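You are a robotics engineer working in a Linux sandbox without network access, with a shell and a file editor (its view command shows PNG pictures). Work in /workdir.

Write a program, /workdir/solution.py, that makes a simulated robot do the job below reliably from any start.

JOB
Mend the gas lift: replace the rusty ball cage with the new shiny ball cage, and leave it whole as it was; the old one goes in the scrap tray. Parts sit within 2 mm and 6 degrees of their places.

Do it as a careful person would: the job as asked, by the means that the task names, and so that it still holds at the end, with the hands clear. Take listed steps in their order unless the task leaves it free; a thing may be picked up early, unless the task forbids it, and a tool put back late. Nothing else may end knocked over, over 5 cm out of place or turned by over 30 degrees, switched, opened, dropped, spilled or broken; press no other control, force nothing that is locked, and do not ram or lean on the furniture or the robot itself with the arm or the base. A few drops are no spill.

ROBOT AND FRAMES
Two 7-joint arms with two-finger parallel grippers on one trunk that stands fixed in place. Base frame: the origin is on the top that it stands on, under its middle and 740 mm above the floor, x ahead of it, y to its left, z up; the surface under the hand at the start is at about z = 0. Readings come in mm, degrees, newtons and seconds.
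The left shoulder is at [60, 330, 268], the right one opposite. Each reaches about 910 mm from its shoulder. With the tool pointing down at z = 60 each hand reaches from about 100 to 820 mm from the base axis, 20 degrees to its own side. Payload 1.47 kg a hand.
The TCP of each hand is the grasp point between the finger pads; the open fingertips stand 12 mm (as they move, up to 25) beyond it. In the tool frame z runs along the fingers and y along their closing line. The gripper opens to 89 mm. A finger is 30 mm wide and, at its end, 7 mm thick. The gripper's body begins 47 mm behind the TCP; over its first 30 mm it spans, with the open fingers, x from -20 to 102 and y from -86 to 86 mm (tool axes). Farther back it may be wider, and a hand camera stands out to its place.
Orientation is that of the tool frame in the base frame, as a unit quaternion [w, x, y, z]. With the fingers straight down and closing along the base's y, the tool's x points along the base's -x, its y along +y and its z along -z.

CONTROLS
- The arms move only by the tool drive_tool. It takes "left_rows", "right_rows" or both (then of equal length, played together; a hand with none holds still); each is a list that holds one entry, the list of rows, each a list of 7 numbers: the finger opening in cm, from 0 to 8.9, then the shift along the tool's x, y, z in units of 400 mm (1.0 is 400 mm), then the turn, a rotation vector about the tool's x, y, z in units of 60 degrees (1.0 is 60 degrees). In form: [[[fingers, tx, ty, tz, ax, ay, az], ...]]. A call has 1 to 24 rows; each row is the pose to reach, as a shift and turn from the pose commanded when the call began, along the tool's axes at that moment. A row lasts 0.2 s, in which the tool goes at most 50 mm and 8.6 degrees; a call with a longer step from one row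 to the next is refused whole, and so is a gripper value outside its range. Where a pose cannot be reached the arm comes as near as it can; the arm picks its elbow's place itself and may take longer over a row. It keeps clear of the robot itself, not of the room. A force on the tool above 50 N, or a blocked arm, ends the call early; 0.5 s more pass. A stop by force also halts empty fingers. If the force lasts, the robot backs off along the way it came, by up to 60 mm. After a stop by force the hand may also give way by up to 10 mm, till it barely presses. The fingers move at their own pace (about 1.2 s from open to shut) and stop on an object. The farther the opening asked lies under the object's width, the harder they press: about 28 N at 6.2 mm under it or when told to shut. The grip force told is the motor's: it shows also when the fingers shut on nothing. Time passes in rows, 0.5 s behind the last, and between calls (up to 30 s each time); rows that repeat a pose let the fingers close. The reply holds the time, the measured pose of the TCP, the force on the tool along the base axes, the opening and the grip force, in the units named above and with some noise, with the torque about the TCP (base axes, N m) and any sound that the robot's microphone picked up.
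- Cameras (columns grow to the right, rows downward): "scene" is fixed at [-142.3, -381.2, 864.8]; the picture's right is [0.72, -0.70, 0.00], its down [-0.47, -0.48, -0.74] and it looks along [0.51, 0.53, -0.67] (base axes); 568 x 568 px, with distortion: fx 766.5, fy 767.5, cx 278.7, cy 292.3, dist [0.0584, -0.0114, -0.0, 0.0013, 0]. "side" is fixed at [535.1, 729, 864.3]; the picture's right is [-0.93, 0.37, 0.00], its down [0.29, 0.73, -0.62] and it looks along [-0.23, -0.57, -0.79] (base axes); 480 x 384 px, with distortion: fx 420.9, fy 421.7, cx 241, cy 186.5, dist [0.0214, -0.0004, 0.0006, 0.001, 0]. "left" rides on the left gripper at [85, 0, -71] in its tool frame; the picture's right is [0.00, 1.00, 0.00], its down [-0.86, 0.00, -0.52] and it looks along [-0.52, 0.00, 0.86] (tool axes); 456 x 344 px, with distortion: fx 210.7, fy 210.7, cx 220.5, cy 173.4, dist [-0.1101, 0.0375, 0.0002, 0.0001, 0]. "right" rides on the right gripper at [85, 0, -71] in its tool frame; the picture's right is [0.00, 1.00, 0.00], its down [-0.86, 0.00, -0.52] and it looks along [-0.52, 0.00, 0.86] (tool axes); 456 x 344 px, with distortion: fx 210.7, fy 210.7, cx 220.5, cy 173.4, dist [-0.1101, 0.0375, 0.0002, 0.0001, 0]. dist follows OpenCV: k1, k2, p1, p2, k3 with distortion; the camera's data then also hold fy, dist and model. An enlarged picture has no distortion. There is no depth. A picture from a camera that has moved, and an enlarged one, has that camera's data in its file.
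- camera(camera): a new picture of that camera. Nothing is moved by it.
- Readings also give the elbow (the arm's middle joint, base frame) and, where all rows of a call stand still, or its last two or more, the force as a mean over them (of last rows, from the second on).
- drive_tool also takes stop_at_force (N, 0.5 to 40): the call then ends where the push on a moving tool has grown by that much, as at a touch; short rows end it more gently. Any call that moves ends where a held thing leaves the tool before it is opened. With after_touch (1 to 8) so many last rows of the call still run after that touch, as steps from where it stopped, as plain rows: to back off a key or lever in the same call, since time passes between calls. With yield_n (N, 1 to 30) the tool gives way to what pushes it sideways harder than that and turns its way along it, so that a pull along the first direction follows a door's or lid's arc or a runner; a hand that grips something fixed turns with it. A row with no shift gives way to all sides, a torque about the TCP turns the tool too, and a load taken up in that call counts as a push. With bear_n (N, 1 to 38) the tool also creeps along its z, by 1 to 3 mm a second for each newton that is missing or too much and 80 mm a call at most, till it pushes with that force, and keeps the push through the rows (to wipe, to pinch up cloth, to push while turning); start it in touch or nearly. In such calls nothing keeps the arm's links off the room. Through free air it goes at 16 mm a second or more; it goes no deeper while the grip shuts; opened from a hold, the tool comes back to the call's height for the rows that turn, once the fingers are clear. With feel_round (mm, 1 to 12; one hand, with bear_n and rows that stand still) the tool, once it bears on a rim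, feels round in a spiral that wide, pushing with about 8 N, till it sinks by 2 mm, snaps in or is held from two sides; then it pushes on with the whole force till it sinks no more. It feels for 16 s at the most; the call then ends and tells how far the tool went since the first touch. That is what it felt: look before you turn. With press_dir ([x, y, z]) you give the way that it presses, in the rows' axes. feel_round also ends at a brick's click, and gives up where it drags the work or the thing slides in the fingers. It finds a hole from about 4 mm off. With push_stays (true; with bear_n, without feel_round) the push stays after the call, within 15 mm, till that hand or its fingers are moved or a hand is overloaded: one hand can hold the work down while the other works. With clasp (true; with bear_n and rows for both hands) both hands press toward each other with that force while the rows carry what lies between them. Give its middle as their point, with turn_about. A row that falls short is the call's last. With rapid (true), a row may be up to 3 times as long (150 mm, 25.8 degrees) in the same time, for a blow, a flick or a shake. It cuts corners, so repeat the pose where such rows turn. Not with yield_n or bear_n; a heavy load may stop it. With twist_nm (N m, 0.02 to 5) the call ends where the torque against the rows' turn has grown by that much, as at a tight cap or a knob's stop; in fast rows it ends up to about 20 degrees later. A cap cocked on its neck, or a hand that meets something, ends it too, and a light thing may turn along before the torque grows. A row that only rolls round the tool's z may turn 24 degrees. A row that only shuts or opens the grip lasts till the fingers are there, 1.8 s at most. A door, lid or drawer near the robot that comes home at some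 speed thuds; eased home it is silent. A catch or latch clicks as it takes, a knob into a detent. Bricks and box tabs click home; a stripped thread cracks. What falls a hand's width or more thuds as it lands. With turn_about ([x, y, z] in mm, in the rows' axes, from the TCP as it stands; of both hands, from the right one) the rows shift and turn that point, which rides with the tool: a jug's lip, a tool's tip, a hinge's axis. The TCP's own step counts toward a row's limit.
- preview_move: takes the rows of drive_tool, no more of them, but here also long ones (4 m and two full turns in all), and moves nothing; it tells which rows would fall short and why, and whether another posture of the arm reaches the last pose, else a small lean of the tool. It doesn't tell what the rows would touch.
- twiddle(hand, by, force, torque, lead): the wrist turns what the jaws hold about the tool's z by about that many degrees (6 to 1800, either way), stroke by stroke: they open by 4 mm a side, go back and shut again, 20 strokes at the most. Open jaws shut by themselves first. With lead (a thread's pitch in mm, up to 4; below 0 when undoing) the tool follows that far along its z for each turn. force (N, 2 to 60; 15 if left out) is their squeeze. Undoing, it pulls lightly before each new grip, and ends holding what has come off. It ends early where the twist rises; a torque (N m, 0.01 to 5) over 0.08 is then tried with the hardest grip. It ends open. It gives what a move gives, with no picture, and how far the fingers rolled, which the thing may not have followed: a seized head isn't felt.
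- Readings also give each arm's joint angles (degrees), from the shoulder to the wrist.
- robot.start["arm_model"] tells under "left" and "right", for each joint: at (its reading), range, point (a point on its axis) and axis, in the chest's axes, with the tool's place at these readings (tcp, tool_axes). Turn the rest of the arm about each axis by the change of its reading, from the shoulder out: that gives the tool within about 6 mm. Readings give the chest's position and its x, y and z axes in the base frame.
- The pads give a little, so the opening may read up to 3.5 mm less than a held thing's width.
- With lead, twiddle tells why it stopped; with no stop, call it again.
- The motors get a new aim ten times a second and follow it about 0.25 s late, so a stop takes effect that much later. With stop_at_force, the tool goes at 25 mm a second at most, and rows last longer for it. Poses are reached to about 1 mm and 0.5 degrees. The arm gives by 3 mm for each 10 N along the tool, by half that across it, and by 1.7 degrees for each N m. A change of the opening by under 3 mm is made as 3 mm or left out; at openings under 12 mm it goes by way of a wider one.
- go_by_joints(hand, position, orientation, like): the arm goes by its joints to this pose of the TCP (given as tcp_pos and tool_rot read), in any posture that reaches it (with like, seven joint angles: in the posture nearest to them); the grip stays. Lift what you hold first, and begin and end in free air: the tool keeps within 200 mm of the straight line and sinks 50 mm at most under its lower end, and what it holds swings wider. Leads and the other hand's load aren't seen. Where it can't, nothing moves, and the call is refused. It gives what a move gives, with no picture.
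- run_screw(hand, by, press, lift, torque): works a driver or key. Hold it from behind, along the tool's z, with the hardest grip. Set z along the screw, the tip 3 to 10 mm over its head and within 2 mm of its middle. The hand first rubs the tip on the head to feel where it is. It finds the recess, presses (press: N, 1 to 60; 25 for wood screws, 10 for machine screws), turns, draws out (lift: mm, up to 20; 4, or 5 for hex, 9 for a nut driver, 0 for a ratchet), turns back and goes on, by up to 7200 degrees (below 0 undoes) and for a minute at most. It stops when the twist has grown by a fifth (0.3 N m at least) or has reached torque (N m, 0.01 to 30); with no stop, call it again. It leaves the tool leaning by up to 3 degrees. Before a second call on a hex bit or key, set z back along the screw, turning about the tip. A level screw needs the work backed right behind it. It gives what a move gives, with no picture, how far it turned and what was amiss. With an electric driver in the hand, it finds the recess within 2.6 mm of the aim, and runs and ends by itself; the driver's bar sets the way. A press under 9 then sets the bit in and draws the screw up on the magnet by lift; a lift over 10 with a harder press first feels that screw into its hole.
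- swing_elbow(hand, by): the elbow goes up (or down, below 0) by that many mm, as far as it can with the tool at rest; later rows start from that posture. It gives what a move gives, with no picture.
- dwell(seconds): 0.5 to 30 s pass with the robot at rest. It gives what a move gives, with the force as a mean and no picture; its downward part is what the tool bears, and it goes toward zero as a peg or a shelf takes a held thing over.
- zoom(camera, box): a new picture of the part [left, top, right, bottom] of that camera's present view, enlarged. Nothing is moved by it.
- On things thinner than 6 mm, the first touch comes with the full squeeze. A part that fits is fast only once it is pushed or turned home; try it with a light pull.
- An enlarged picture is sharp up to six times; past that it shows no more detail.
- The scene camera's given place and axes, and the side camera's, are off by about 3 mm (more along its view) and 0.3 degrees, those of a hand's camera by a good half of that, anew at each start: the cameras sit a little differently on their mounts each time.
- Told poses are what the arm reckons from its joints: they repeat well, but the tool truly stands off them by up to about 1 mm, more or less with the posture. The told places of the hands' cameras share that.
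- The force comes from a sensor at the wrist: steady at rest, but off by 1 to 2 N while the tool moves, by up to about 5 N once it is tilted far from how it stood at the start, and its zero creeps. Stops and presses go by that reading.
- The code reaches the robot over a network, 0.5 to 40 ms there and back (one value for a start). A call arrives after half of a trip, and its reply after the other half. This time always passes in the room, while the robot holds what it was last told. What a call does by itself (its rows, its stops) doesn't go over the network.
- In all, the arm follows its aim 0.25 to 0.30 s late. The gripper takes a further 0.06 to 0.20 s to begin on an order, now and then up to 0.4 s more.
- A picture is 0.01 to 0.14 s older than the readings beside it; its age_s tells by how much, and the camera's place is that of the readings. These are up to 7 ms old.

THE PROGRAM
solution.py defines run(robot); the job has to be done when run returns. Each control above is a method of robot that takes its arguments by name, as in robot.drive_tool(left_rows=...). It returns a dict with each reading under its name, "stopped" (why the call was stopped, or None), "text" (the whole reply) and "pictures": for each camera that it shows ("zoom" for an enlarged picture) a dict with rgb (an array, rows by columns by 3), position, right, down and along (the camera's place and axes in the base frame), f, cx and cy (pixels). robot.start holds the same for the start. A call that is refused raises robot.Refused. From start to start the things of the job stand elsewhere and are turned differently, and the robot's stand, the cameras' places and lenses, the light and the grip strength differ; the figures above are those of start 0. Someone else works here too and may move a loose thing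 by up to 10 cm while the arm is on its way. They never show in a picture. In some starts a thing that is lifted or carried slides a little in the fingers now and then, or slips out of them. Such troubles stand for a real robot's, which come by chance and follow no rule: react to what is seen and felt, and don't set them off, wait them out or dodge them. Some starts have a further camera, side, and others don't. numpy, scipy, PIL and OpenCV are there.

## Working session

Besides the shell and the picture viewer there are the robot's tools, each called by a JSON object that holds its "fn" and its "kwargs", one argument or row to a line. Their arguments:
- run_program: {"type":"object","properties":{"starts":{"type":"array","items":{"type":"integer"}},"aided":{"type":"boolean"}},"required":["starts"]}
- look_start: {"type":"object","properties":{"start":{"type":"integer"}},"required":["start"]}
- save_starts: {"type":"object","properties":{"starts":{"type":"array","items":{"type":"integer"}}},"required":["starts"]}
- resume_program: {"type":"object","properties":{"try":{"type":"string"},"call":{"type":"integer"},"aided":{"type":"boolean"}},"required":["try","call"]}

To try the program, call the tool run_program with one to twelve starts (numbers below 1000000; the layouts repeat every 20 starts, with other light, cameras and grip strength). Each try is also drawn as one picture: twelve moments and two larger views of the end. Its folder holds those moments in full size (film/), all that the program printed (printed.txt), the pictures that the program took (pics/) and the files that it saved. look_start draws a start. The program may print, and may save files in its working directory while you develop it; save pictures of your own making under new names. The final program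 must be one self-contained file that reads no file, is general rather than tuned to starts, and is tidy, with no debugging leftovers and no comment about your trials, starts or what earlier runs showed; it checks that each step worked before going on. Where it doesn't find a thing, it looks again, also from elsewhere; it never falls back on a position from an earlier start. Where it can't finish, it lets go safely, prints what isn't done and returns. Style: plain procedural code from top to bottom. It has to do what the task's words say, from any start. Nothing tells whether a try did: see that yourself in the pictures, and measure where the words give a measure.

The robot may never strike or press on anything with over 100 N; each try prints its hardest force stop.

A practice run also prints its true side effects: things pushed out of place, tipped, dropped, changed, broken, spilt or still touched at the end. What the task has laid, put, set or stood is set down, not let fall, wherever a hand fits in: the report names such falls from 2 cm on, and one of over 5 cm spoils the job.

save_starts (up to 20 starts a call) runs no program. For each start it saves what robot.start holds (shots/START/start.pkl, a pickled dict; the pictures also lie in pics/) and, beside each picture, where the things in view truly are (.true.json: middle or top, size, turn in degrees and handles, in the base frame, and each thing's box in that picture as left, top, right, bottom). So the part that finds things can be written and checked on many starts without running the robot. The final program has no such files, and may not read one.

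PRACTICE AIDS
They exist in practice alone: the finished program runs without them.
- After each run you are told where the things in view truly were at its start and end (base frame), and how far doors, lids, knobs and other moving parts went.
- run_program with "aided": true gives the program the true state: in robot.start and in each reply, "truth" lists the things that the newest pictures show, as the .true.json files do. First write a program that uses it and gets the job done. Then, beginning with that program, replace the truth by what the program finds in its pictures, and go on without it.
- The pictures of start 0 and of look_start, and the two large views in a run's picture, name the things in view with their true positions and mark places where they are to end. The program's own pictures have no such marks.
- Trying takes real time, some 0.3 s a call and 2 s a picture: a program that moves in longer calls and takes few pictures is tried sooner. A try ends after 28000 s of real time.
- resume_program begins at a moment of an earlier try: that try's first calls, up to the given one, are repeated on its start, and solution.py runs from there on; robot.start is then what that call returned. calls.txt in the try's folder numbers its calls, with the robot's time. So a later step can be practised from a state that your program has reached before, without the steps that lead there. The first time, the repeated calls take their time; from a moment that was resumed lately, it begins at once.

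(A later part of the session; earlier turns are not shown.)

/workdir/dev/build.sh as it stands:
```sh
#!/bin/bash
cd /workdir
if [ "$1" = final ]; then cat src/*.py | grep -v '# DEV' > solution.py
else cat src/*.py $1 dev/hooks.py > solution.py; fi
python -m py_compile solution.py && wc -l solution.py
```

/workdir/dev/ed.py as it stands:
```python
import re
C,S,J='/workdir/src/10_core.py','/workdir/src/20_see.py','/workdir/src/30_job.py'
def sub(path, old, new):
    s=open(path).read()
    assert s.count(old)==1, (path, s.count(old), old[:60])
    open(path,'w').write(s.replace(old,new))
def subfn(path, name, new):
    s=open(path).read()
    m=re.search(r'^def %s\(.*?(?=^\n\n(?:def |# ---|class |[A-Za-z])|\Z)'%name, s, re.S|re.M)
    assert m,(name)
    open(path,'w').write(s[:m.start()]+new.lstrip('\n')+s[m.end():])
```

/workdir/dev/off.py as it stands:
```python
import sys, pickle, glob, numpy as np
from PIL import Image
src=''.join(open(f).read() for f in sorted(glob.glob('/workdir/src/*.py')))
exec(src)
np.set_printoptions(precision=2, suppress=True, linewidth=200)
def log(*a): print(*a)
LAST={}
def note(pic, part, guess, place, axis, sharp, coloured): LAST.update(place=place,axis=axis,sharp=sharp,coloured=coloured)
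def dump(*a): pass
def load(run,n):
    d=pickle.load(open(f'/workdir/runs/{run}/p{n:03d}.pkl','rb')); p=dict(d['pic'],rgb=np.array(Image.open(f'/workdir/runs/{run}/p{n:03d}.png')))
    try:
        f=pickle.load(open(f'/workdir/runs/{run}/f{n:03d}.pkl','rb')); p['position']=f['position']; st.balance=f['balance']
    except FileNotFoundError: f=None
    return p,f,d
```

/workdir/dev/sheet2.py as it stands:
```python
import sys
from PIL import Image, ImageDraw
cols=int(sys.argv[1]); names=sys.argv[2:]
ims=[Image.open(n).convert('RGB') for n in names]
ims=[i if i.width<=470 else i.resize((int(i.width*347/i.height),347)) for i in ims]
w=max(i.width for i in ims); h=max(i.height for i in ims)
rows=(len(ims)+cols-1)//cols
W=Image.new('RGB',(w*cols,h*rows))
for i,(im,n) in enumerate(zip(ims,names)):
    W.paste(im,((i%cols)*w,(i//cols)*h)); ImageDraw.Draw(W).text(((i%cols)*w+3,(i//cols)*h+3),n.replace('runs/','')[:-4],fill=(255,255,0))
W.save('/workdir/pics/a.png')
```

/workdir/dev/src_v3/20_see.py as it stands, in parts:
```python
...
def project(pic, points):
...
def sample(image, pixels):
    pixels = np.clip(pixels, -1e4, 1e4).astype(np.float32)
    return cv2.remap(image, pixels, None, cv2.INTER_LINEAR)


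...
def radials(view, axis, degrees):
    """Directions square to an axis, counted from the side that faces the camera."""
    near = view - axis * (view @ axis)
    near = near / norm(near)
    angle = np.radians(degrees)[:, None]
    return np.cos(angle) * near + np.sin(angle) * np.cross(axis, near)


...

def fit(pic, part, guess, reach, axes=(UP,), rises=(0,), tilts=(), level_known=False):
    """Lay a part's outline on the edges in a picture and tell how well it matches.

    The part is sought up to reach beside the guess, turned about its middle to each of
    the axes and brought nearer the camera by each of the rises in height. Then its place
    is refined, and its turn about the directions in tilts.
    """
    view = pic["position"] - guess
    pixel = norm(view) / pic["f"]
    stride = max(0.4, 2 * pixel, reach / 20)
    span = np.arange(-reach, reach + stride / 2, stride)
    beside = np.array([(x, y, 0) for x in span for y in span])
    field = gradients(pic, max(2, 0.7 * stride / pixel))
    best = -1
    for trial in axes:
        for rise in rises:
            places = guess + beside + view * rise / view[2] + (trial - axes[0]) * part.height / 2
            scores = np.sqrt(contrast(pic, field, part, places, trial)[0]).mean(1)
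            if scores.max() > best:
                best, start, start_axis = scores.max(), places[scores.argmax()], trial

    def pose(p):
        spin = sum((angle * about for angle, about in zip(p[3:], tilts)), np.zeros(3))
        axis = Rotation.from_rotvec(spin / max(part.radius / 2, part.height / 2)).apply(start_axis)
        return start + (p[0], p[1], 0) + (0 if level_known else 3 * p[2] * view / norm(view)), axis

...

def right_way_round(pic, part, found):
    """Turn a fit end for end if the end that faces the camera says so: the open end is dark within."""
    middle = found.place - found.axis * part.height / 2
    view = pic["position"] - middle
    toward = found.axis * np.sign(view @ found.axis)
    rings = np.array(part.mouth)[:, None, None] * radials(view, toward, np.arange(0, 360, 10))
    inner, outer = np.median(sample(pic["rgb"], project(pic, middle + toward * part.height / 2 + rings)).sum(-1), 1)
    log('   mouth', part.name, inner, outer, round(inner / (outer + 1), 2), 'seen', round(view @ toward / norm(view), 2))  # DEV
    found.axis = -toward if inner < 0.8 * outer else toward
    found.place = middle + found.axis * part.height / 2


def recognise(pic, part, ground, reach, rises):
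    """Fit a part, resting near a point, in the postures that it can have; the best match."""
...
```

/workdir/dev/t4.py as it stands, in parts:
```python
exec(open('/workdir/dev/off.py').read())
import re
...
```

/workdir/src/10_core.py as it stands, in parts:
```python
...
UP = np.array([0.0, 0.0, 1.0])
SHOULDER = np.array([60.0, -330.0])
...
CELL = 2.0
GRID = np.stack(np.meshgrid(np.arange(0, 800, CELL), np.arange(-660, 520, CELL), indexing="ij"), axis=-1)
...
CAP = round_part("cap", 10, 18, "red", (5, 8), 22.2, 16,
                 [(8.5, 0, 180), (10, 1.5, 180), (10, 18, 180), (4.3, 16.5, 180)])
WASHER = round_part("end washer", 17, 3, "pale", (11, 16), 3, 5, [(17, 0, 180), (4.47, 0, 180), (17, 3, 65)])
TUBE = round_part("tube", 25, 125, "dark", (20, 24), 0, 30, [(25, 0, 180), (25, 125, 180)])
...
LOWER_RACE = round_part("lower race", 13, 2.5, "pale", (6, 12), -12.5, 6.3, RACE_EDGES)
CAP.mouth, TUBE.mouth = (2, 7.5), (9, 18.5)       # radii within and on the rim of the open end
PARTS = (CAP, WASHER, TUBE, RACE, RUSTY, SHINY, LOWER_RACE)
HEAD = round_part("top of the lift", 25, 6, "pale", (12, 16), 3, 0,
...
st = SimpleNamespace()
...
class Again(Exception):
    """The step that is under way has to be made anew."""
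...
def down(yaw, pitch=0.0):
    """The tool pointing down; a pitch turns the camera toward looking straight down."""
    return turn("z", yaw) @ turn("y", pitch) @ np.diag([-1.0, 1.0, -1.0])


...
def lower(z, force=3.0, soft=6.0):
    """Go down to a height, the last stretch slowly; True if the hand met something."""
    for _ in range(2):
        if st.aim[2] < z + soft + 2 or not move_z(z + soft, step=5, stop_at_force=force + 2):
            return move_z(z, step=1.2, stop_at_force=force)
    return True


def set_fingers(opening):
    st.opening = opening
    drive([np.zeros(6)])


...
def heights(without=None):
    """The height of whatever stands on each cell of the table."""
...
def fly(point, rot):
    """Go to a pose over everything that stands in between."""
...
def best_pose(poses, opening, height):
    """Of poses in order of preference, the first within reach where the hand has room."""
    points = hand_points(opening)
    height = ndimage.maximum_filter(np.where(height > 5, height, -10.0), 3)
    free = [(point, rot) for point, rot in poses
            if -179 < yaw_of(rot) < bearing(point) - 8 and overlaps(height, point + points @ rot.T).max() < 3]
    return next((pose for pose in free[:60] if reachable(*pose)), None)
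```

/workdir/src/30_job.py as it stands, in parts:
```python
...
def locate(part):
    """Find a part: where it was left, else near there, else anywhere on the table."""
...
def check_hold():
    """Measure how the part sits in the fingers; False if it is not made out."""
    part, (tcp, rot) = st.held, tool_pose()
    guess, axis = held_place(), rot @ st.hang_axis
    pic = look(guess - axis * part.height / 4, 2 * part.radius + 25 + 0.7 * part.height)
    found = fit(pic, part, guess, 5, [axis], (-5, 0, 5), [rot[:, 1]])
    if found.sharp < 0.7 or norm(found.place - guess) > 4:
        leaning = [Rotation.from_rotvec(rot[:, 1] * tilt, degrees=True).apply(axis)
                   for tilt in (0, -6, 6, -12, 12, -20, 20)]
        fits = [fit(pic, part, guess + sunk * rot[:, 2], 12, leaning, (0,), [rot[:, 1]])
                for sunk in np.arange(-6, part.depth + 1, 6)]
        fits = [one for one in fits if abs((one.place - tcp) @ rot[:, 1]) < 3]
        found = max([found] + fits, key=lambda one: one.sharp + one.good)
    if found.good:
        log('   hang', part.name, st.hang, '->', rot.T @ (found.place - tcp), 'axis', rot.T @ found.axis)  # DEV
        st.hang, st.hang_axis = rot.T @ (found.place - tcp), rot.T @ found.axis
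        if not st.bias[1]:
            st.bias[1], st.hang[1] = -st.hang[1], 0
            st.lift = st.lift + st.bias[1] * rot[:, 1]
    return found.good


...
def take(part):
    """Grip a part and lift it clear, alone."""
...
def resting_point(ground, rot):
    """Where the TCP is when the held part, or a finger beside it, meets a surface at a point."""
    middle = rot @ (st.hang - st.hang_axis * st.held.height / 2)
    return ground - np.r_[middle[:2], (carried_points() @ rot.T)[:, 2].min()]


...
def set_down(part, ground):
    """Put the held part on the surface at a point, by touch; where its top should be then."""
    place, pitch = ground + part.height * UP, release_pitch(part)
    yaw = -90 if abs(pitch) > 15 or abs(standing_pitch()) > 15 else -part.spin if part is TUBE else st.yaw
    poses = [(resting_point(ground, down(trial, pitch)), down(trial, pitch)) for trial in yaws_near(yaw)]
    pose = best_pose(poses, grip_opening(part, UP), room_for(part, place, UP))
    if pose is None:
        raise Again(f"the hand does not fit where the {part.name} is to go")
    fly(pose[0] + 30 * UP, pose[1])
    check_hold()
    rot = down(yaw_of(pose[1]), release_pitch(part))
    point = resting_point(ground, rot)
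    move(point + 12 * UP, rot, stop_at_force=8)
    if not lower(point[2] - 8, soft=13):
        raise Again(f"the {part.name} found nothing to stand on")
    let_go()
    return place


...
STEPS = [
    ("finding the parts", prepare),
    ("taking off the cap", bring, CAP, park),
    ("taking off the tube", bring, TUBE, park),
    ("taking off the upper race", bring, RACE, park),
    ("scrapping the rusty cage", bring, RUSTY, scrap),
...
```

View /workdir/pics/a.png

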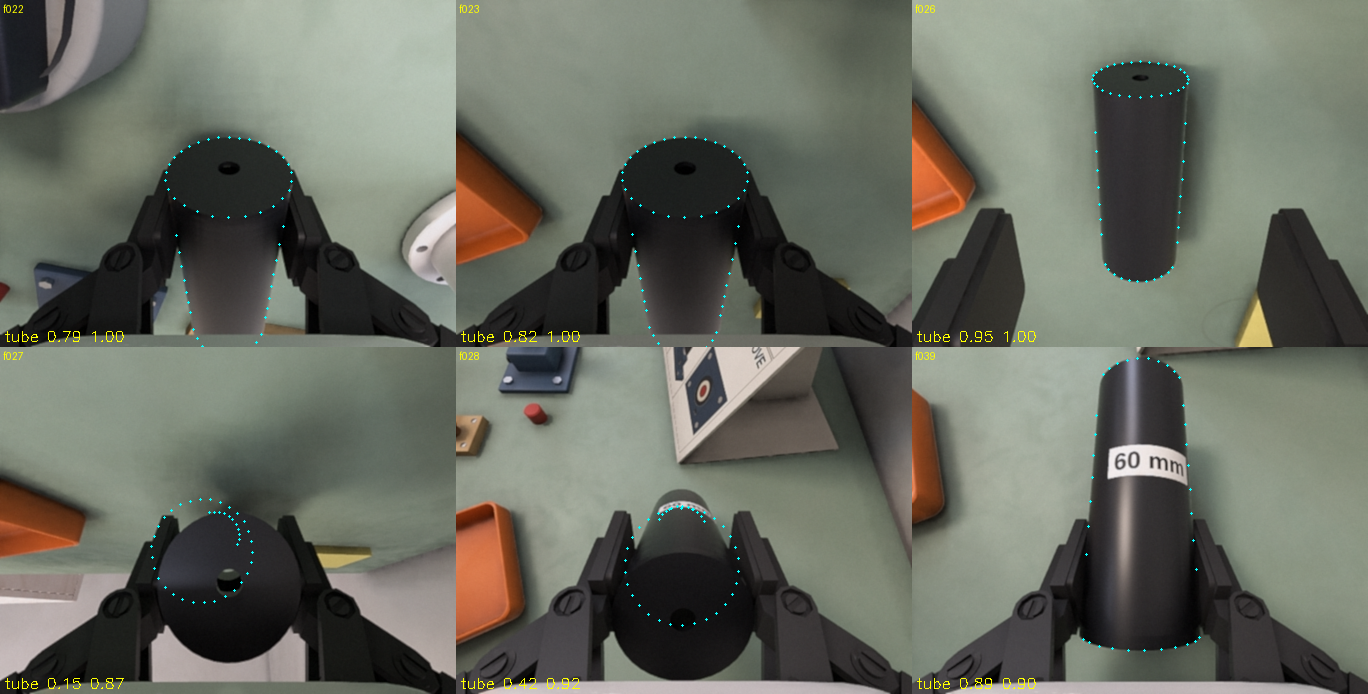

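```bash
cd /workdir; python - <<'E'
import sys; sys.path.insert(0,'/workdir/dev')
from ed import *
sub(C,'''CAP.mouth, TUBE.mouth = (2, 7.5), (9, 18.5)       # radii within and on the rim of the open end
''','')
subfn(S,'right_way_round','''
def right_way_round(pic, part, found):
    """Turn a fit end for end if need be: the cap's open end is dark within, the tube's has a white bush."""
    middle = found.place - found.axis * part.height / 2
    view = pic["position"] - middle
    toward = found.axis * np.sign(view @ found.axis)
    end, ring = middle + toward * part.height / 2, radials(view, toward, np.arange(0, 360, 10))
    rings = [end + 2 * ring, end + 7.5 * ring] if part is CAP else [middle - 30 * toward + 12 * ring, end + 18 * ring]
    dark, bright = np.median(sample(pic["rgb"], project(pic, np.array(rings))).sum(-1), axis=1)
    log('   mouth', part.name, dark, bright, round(dark / (bright + 1), 2), 'seen', round(view @ toward / norm(view), 2))  # DEV
    found.axis = -toward if dark < (0.8 if part is CAP else 0.6) * bright else toward
    found.place = middle + found.axis * part.height / 2
''')
sub(S,'''def fit(pic, part, guess, reach, axes=(UP,), rises=(0,), tilts=(), level_known=False):
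    """Lay a part's outline on the edges in a picture and tell how well it matches.

    The part is sought up to reach beside the guess, turned about its middle to each of
    the axes and brought nearer the camera by each of the rises in height. Then its place
    is refined, and its turn about the directions in tilts.
    """
''','''def fit(pic, part, guess, reach, axes=(UP,), rises=(0,), tilts=(), pivot=0.5, level_known=False):
    """Lay a part's outline on the edges in a picture and tell how well it matches.

    The part is sought up to reach beside the guess, turned to each of the axes about a
    pivot (a share of its height below its top) and brought nearer the camera by each of
    the rises. Then its place is refined, and its turn about the directions in tilts.
    """
''')
sub(S,"(trial - axes[0]) * part.height / 2\n","(trial - axes[0]) * part.height * pivot\n")
sub(J,'''                   for tilt in (0, -6, 6, -12, 12, -20, 20)]
        fits = [fit(pic, part, guess + sunk * rot[:, 2], 12, leaning, (0,), [rot[:, 1]])
''','''                   for tilt in sorted(range(-42, 43, 7), key=abs)]
        fits = [fit(pic, part, guess + sunk * rot[:, 2], 12, leaning, (0,), [rot[:, 1]], pivot=0.25)
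''')
sub(J,"if not lower(point[2] - 8, soft=13):\n        raise Again(f\"the {part.name} found nothing","if not lower(point[2] - 20, soft=25):\n        raise Again(f\"the {part.name} found nothing")
E
cat > dev/t5.py <<'E'
exec(open('/workdir/dev/off.py').read())
import time,re
def truth(d,name):
    for t in d['truth'] or []:
        if t['name']==name: return t['centre'],t['yaw'],t['tilt']
# mouth test on saved close views of a lying tube
for run in ['036_start124','036_start122']+[r.split('/')[-1] for r in glob.glob('/workdir/runs/031_*')]:
    for line in open(f'/workdir/runs/{run}/log.txt'):
        m=re.match(r'\s+FIT p(\d+) tube guess=.*got=\[(.*?)\] axis=\[(.*?)\] sharp=([\d.]+) col',line)
        if m and float(m[4])>0.7:
            ax=np.array(m[3].split(),float); pl=np.array(m[2].split(),float)
            if abs(ax[2])>0.05 or pl[2]>35: continue
            p,f,d=load(run,int(m[1]))
            fo=SimpleNamespace(place=pl,axis=ax/norm(ax))
            print(run,m[1],end=' '); right_way_round(p,TUBE,fo)
E
python dev/t5.py | awk '{print $1,$2,$5,$6,$7,$9}' | column -c 200 | head -40
```

```text
bash: column: command not found
```

```bash
cd /workdir; python dev/t5.py | awk '{printf "%s:%s %s/%s | ", substr($1,10),$2,$7,$9} END {print ""}'
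cat > dev/x5.py <<'E'

# experiment: topple the tube on the table, then recover it and find the washer
def _topple():
    rng = np.random.default_rng(int(st.robot.start['pictures']['right']['rgb'].sum()))
    locate(TUBE); take(TUBE)
    room = ndimage.distance_transform_edt(heights() == 0) * CELL
    good = (room > 60) & (GRID[..., 0] > 200) & (GRID[..., 0] < st.far - 220) & (GRID[..., 1] < 150) & (norm(GRID - SHOULDER, axis=-1) > 280) & (norm(GRID - st.lift[:2], axis=-1) < 260)
    spots = GRID[good]
    for _ in range(60):
        g = np.r_[spots[rng.integers(len(spots))], st.table]
        rot = down(rng.uniform(-170, 10), rng.choice([-28, 30]))
        pose = best_pose([(resting_point(g, rot) + 6 * UP, rot)], 60, heights())
        if pose: break
    fly(*pose)
    log('INJECT drop tube', pose[0])
    part, st.held = st.held, None
    set_fingers(70)
    st.held = part
    raise Again('toppled')
_done = []
def _once():
    if not _done:
        _done.append(1); _topple()
STEPS[2:] = [("topple", _once), ("tube", bring, TUBE, park), ("washer", bring, WASHER, park)]
E
dev/build.sh dev/x5.py
```

```text
124:044 1.12/0.11 | 124:045 0.89/0.36 | 124:046 0.92/0.4 | 124:048 0.34/0.48 | 124:049 0.94/0.4 | 124:051 0.43/0.46 | 124:052 0.39/0.55 | 124:055 1.22/0.11 | 124:056 0.31/0.51 | 124:057 0.31/0.56 | 124:058 0.32/0.56 | 124:059 0.33/0.56 | 124:063 1.2/0.11 | 124:064 0.87/0.36 | 124:065 0.95/0.39 | 124:067 0.37/0.47 | 124:069 0.91/0.39 | 124:071 0.33/0.55 | 124:072 0.33/0.56 | 122:019 0.53/0.13 | 122:020 0.81/0.52 | 122:021 0.89/0.57 | 122:024 127.0/0.05 | 122:025 0.92/0.56 | 122:026 0.93/0.56 | 122:037 0.27/0.52 | 122:038 0.27/0.56 | 76:049 1.09/0.06 | 76:050 0.69/0.24 | 76:051 0.82/0.27 | 76:052 0.94/0.26 | 76:053 0.88/0.22 | 76:061 1.07/0.08 | 76:065 0.47/0.24 | 76:067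 0.68/0.24 | 76:070 0.58/0.51 | 76:071 0.85/0.23 | 76:073 0.99/0.69 | 76:074 0.68/0.26 | 76:078 0.49/0.75 | 76:079 0.69/0.25 | 65:017 0.71/0.52 | 72:021 0.58/0.34 | 72:022 0.57/0.36 | 72:025 151.0/0.05 | 72:026 0.5/0.37 | 72:027 0.49/0.37 | 
1258 solution.py
```

```bash
cd /workdir/runs; python /workdir/dev/sheet2.py 3 031_start72/p021.png 031_start72/p026.png 031_start76/p065.png 031_start76/p070.png 031_start76/p078.png 031_start65/p017.png
```

```text
(no output)
```

View /workdir/pics/a.png

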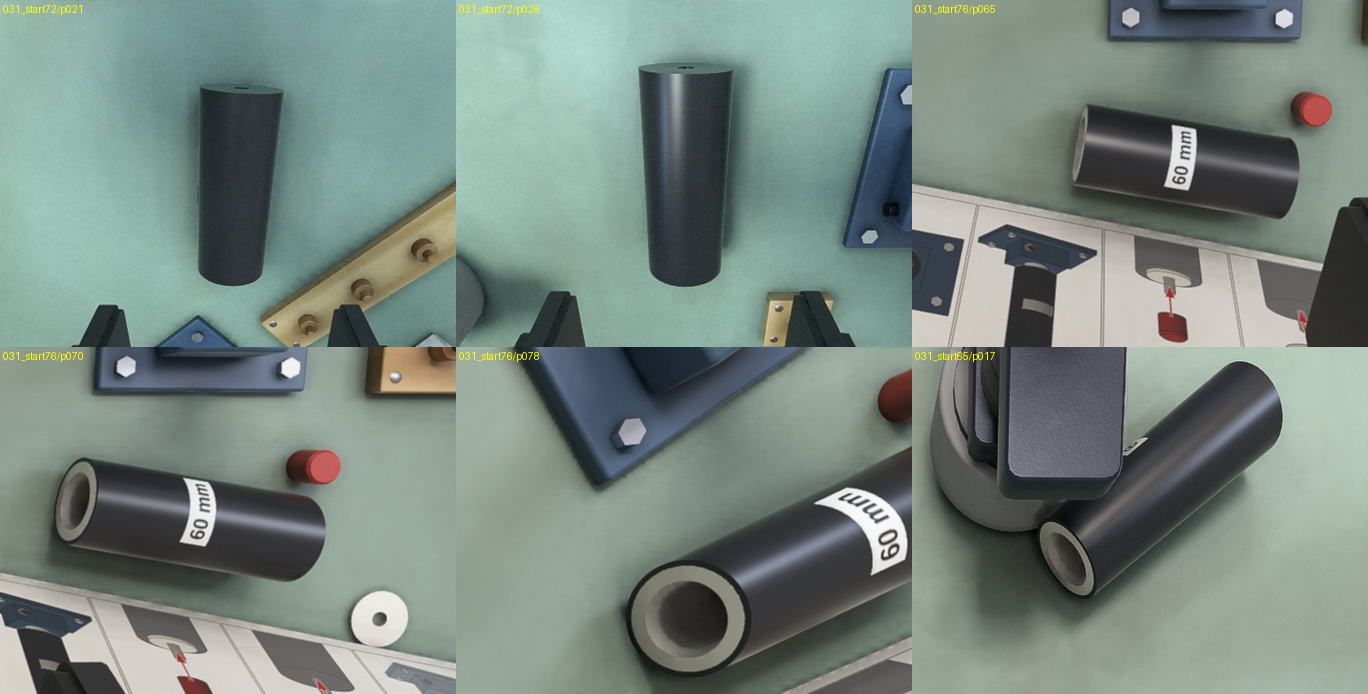

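```bash
cd /workdir; ls; ls dev; cat src/10_core.py
```

```text
__pycache__
dev
pics
runs
shots
solution.py
src
start0
build.sh
c1.py
d1.py
e1.py
e2.py
e3.py
e4.py
e5.py
ed.py
hooks.py
inj.py
lg.sh
lib.py
mk.sh
off.py
s1.py
sheet.py
sheet2.py
src_v1
src_v2
src_v3
t1.py
t2.py
t3.py
t4.py
t5.py
t6.py
tr.py
vis0.py
x1.py
x2.py
x3.py
x4.py
x5.py
"""Mend the gas lift: swap the rusty ball cage for the shiny one.

The right hand takes off the cap, the tube (the end washer rides on it) and the upper
race, lays the rusty cage in the scrap tray, threads on the shiny cage and builds the
lift up again. Every part is measured with the hand camera before it is gripped, in the
fingers, and after it is set down. Lengths are in mm, angles in degrees.
"""
from types import SimpleNamespace

import cv2
import numpy as np
from numpy.linalg import norm
from scipy import ndimage, optimize
from scipy.spatial.transform import Rotation

UP = np.array([0.0, 0.0, 1.0])
SHOULDER = np.array([60.0, -330.0])
LEFT_REST = [400, 480, 430]
GRIPPER_ROW = 300       # below this row the hand camera shows the gripper's body

# The map of the table: the size of a cell and the place of every cell.
CELL = 2.0
GRID = np.stack(np.meshgrid(np.arange(0, 800, CELL), np.arange(-660, 520, CELL), indexing="ij"), axis=-1)

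# Ranges of hue, saturation and value.
COLOURS = {
    "green": [(68, 190), (0.07, 0.45), (0.15, 1)],
    "red": [(-20, 11), (0.42, 1), (0.15, 1)],
    "orange": [(12, 28), (0.45, 1), (0.4, 1)],
    "rust": [(8, 30), (0.22, 0.7), (0.1, 0.62)],
    "wood": [(24, 48), (0.28, 1), (0.3, 1)],
    "brass": [(34, 62), (0.45, 1), (0.25, 1)],
    "pale": [(-60, 300), (0, 0.2), (0.38, 1)],
    "dark": [(-60, 300), (0, 0.55), (0, 0.38)],
    "glare": [(-60, 300), (0, 0.5), (0.8, 1)],
}


def round_part(name, radius, height, colour, face, seat, depth, edges):
    """Describe a part. Its place is the middle of its top, its axis points out of the top.

    face: the radii between which the top shows its colour; seat: the height of the top
    over the top of the mounted tube; depth: how far the fingertips reach below the top;
    edges: the circles that it shows, as radius, distance below the top and half the arc.
    """
    return SimpleNamespace(name=name, radius=radius, height=height, colour=colour, face=face,
                           seat=seat, depth=depth, edges=edges)


CAGE_EDGES = [(11.8, 0, 180), (4.47, 0, 180), (11.8, 3.75, 65)]
RACE_EDGES = [(13.03, 0, 180), (4.47, 0, 180), (13.03, 2.6, 65)]
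CAP = round_part("cap", 10, 18, "red", (5, 8), 22.2, 16,
                 [(8.5, 0, 180), (10, 1.5, 180), (10, 18, 180), (4.3, 16.5, 180)])
WASHER = round_part("end washer", 17, 3, "pale", (11, 16), 3, 5, [(17, 0, 180), (4.47, 0, 180), (17, 3, 65)])
TUBE = round_part("tube", 25, 125, "dark", (20, 24), 0, 30, [(25, 0, 180), (25, 125, 180)])
RACE = round_part("upper race", 13, 2.5, "pale", (6, 12), -4, 6.3, RACE_EDGES)
RUSTY = round_part("rusty cage", 11.8, 4.9, "rust", (5.5, 11), -7.6, 8, CAGE_EDGES)
SHINY = round_part("shiny cage", 11.8, 4.9, "brass", (10.6, 11.4), -7.6, 8, CAGE_EDGES)
LOWER_RACE = round_part("lower race", 13, 2.5, "pale", (6, 12), -12.5, 6.3, RACE_EDGES)
PARTS = (CAP, WASHER, TUBE, RACE, RUSTY, SHINY, LOWER_RACE)
HEAD = round_part("top of the lift", 25, 6, "pale", (12, 16), 3, 0,
                  [(17, 0, 120), (17, 3, 65), (25, 3, 140), (10, -17.7, 180)])
ROD_TIP = 19.3          # over the top of the mounted tube
LIFT_HEIGHT = 169.8     # the top of the mounted tube over the table
SPARE_HEIGHT = 27.0     # the top of the new cage on its peg

st = SimpleNamespace()


class Failed(Exception):
    """The job cannot go on."""


    """The step that is under way has to be made anew."""


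# ---------------------------------------------------------------- moving the hand

def turn(axis, degrees):
    return Rotation.from_euler(axis, degrees, degrees=True).as_matrix()


def down(yaw, pitch=0.0):
    """The tool pointing down; a pitch turns the camera toward looking straight down."""
    return turn("z", yaw) @ turn("y", pitch) @ np.diag([-1.0, 1.0, -1.0])


def yaw_of(rot):
    return np.degrees(np.arctan2(-rot[0, 1], rot[1, 1]))


def bearing(point):
    """The direction of a point from the right shoulder; the wrist turns up to about this yaw."""
    x, y = np.asarray(point[:2]) - SHOULDER
    return np.degrees(np.arctan2(y, x))


def fingertip(opening):
    """How far the fingertips stand beyond the TCP."""
    return np.interp(opening, [0, 10, 24, 34, 44, 50, 60, 70, 89],
                     [24.5, 25.1, 25.3, 24.9, 24, 23.1, 21.2, 18.9, 12.6])


def tool_pose():
    w, x, y, z = st.reading["right_tool_rot"]
    return np.array(st.reading["right_tcp_pos"]), Rotation.from_quat([x, y, z, w]).as_matrix()


def go_by_joints(hand, point, rot, like):
    x, y, z, w = Rotation.from_matrix(rot).as_quat().tolist()
    st.reading = st.robot.go_by_joints(hand=hand, position=point, orientation=[w, x, y, z], like=like)
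    st.aim, st.rot = tool_pose()


def row_to(point, rot):
    """The shift and turn from the commanded pose to another, in a row's units."""
    shift = st.rot.T @ (point - st.aim)
    spin = Rotation.from_matrix(st.rot.T @ rot).as_rotvec(degrees=True)
    return np.r_[shift / 400, spin / 60]


def reachable(point, rot):
    rows = [[st.opening / 10, *row_to(p, rot).tolist()] for p in (np.r_[point[:2], max(point[2], 200)], point)]
    return "every row is in reach" in st.robot.preview_move(right_rows=[rows])["text"]


def holds(part):
    gap = st.reading["right_finger_gap"]
    return -4 < gap - 2 * part.radius < 1 and st.reading["right_gripper_force"] > 8


def drive(steps, **how):
    """Play rows of shifts and turns; True if they were cut short."""
    rows = [[st.opening / 10, *map(float, step)] for step in steps]
    st.reading = st.robot.drive_tool(right_rows=[rows], **how)
    st.heard += st.reading["text"].partition("heard")[2]
    cut_short = bool(st.reading["stopped"]) or "out of reach" in st.reading["text"]
    if cut_short or "bear_n" in how:
        st.aim, st.rot = tool_pose()
    else:
        st.aim = st.aim + st.rot @ steps[-1][:3] * 400
        st.rot = st.rot @ Rotation.from_rotvec(steps[-1][3:] * 60, degrees=True).as_matrix()
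    if st.held and not holds(st.held):
        raise Again(f"the {st.held.name} slipped out of the fingers")
    return cut_short


def move(point, rot=None, step=30.0, **how):
    """Go to a pose on a straight line; True if something stopped the hand."""
    rot = st.rot if rot is None else rot
    while True:
        row = row_to(point, rot)
        count = int(max(norm(row[:3]) * 400 / step, norm(row[3:]) * 60 / 8)) + 1
        if drive([row * min(1, (i + 1) / count) for i in range(min(count + 1, 24))], **how):
            return True
        if count < 24:
            return False


def move_z(z, **how):
    return move(np.r_[st.aim[:2], z], **how)


def trim(point, tolerance):
    """Take out what the arm falls short of a point by."""
    for _ in range(2):
        short = point - tool_pose()[0]
        short *= np.abs(short) > tolerance
        if short.any():
            move(st.aim + 0.7 * short)


def lower(z, force=3.0, soft=6.0):
    """Go down to a height, the last stretch slowly; True if the hand met something."""
    for _ in range(2):
        if st.aim[2] < z + soft + 2 or not move_z(z + soft, step=5, stop_at_force=force + 2):
            return move_z(z, step=1.2, stop_at_force=force)
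    return True


def set_fingers(opening):
    st.opening = opening
    drive([np.zeros(6)])


# ---------------------------------------------------------------- keeping clear

def hand_points(opening):
    """Points on the underside of the gripper, the camera and the wrist, in the tool frame."""
    half, tip = opening / 2, fingertip(opening)
    points = [(x, side * (half + out), z) for x in (-15, -5, 5, 15) for side in (-1, 1)
              for out, z in ((0, tip), (8, tip), (16, tip - 14), (30, tip - 32), (44, -47))]
    points += [(x, y, -47) for x in (-20, 0, 20, 40) for y in range(-60, 61, 15)]
    points += [(x, y, -47) for x in range(50, 103, 13) for y in (-20, 0, 20)]
    points += [(x, y, z) for x in (-65, -40, 0, 40) for y in (-45, -22, 0, 22, 45) for z in (-90, -125, -160)]
    points += [(x, y, z) for x in range(-64, 65, 32) for y in range(-64, 65, 32) for z in (-200, -240, -280)]
    return np.array(points, float)


def body_points(part, place, axis):
    """Points all over a part."""
    rim = part.radius * radials(np.array([0.3, 0.7, 0.1]), axis, np.arange(0, 360, 30))
    along = np.linspace(0, part.height, int(part.height / 10) + 2)[:, None, None] * axis
    return (place + np.vstack([rim, np.zeros(3)]) - along).reshape(-1, 3)


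def cell_of(points):
    index = np.rint((np.asarray(points)[..., :2] - GRID[0, 0]) / CELL).astype(int)
    return tuple(np.clip(index[..., k], 0, GRID.shape[k] - 1) for k in range(2))


def heights(without=None):
    """The height of whatever stands on each cell of the table."""
    height = st.fixed.copy()
    if st.tray:
        inside = tray_margin(GRID)
        height[inside > -2] = 27
        height[inside > 6] = 4
    for part in PARTS:
        if part.place is not None and part is not without:
            points = body_points(part, part.place, part.axis)
            under = np.zeros(height.shape, np.uint8)
            cv2.fillConvexPoly(under, cv2.convexHull(np.column_stack(cell_of(points)[::-1]).astype(np.int32)), 1)
            height = np.maximum(height, under * points[:, 2].max())
    return height


def overlaps(height, points):
    """How deep each point lies in what stands on the table."""
    return height[cell_of(points)] - points[:, 2]


def carried_points():
    """The hand with what it holds, in the tool frame."""
    points = hand_points(max(st.opening, st.reading["right_finger_gap"]))
    return np.vstack([points, body_points(st.held, st.hang, st.hang_axis)]) if st.held else points


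def fly(point, rot):
    """Go to a pose over everything that stands in between."""
    if abs(yaw_of(rot) - yaw_of(st.rot)) > 150:
        fly(np.r_[(st.aim + point)[:2] / 2, max(st.aim[2], 250)], down((yaw_of(rot) + yaw_of(st.rot)) / 2))
    legs = [(point, rot)]
    if norm(point[:2] - st.aim[:2]) > 8 or norm(row_to(point, rot)[3:]) > 0.1:
        height, points = ndimage.maximum_filter(heights(), 9), carried_points()
        spin = Rotation.from_matrix(st.rot.T @ rot).as_rotvec()
        cruise = 0
        for share in np.linspace(0, 1, 60):
            between = st.rot @ Rotation.from_rotvec(share * spin).as_matrix()
            ground = (st.aim + share * (point - st.aim)) * (1, 1, 0)
            cruise = max(cruise, overlaps(height, ground + points @ between.T).max() + (25 if st.held else 8))
        if cruise > 470:
            raise Again("the way is barred")
        if point[2] < cruise:
            legs.insert(0, (np.r_[point[:2], cruise], rot))
        if st.aim[2] < cruise:
            legs.insert(0, (np.r_[st.aim[:2], cruise], st.rot))
    for leg in legs:
        move(*leg)
        if norm(tool_pose()[0] - leg[0]) > 6:
            raise Again("the hand was held up on its way")


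def best_pose(poses, opening, height):
    """Of poses in order of preference, the first within reach where the hand has room."""
    points = hand_points(opening)
    height = ndimage.maximum_filter(np.where(height > 5, height, -10.0), 3)
    free = [(point, rot) for point, rot in poses
            if -179 < yaw_of(rot) < bearing(point) - 8 and overlaps(height, point + points @ rot.T).max() < 3]
    return next((pose for pose in free[:60] if reachable(*pose)), None)
```

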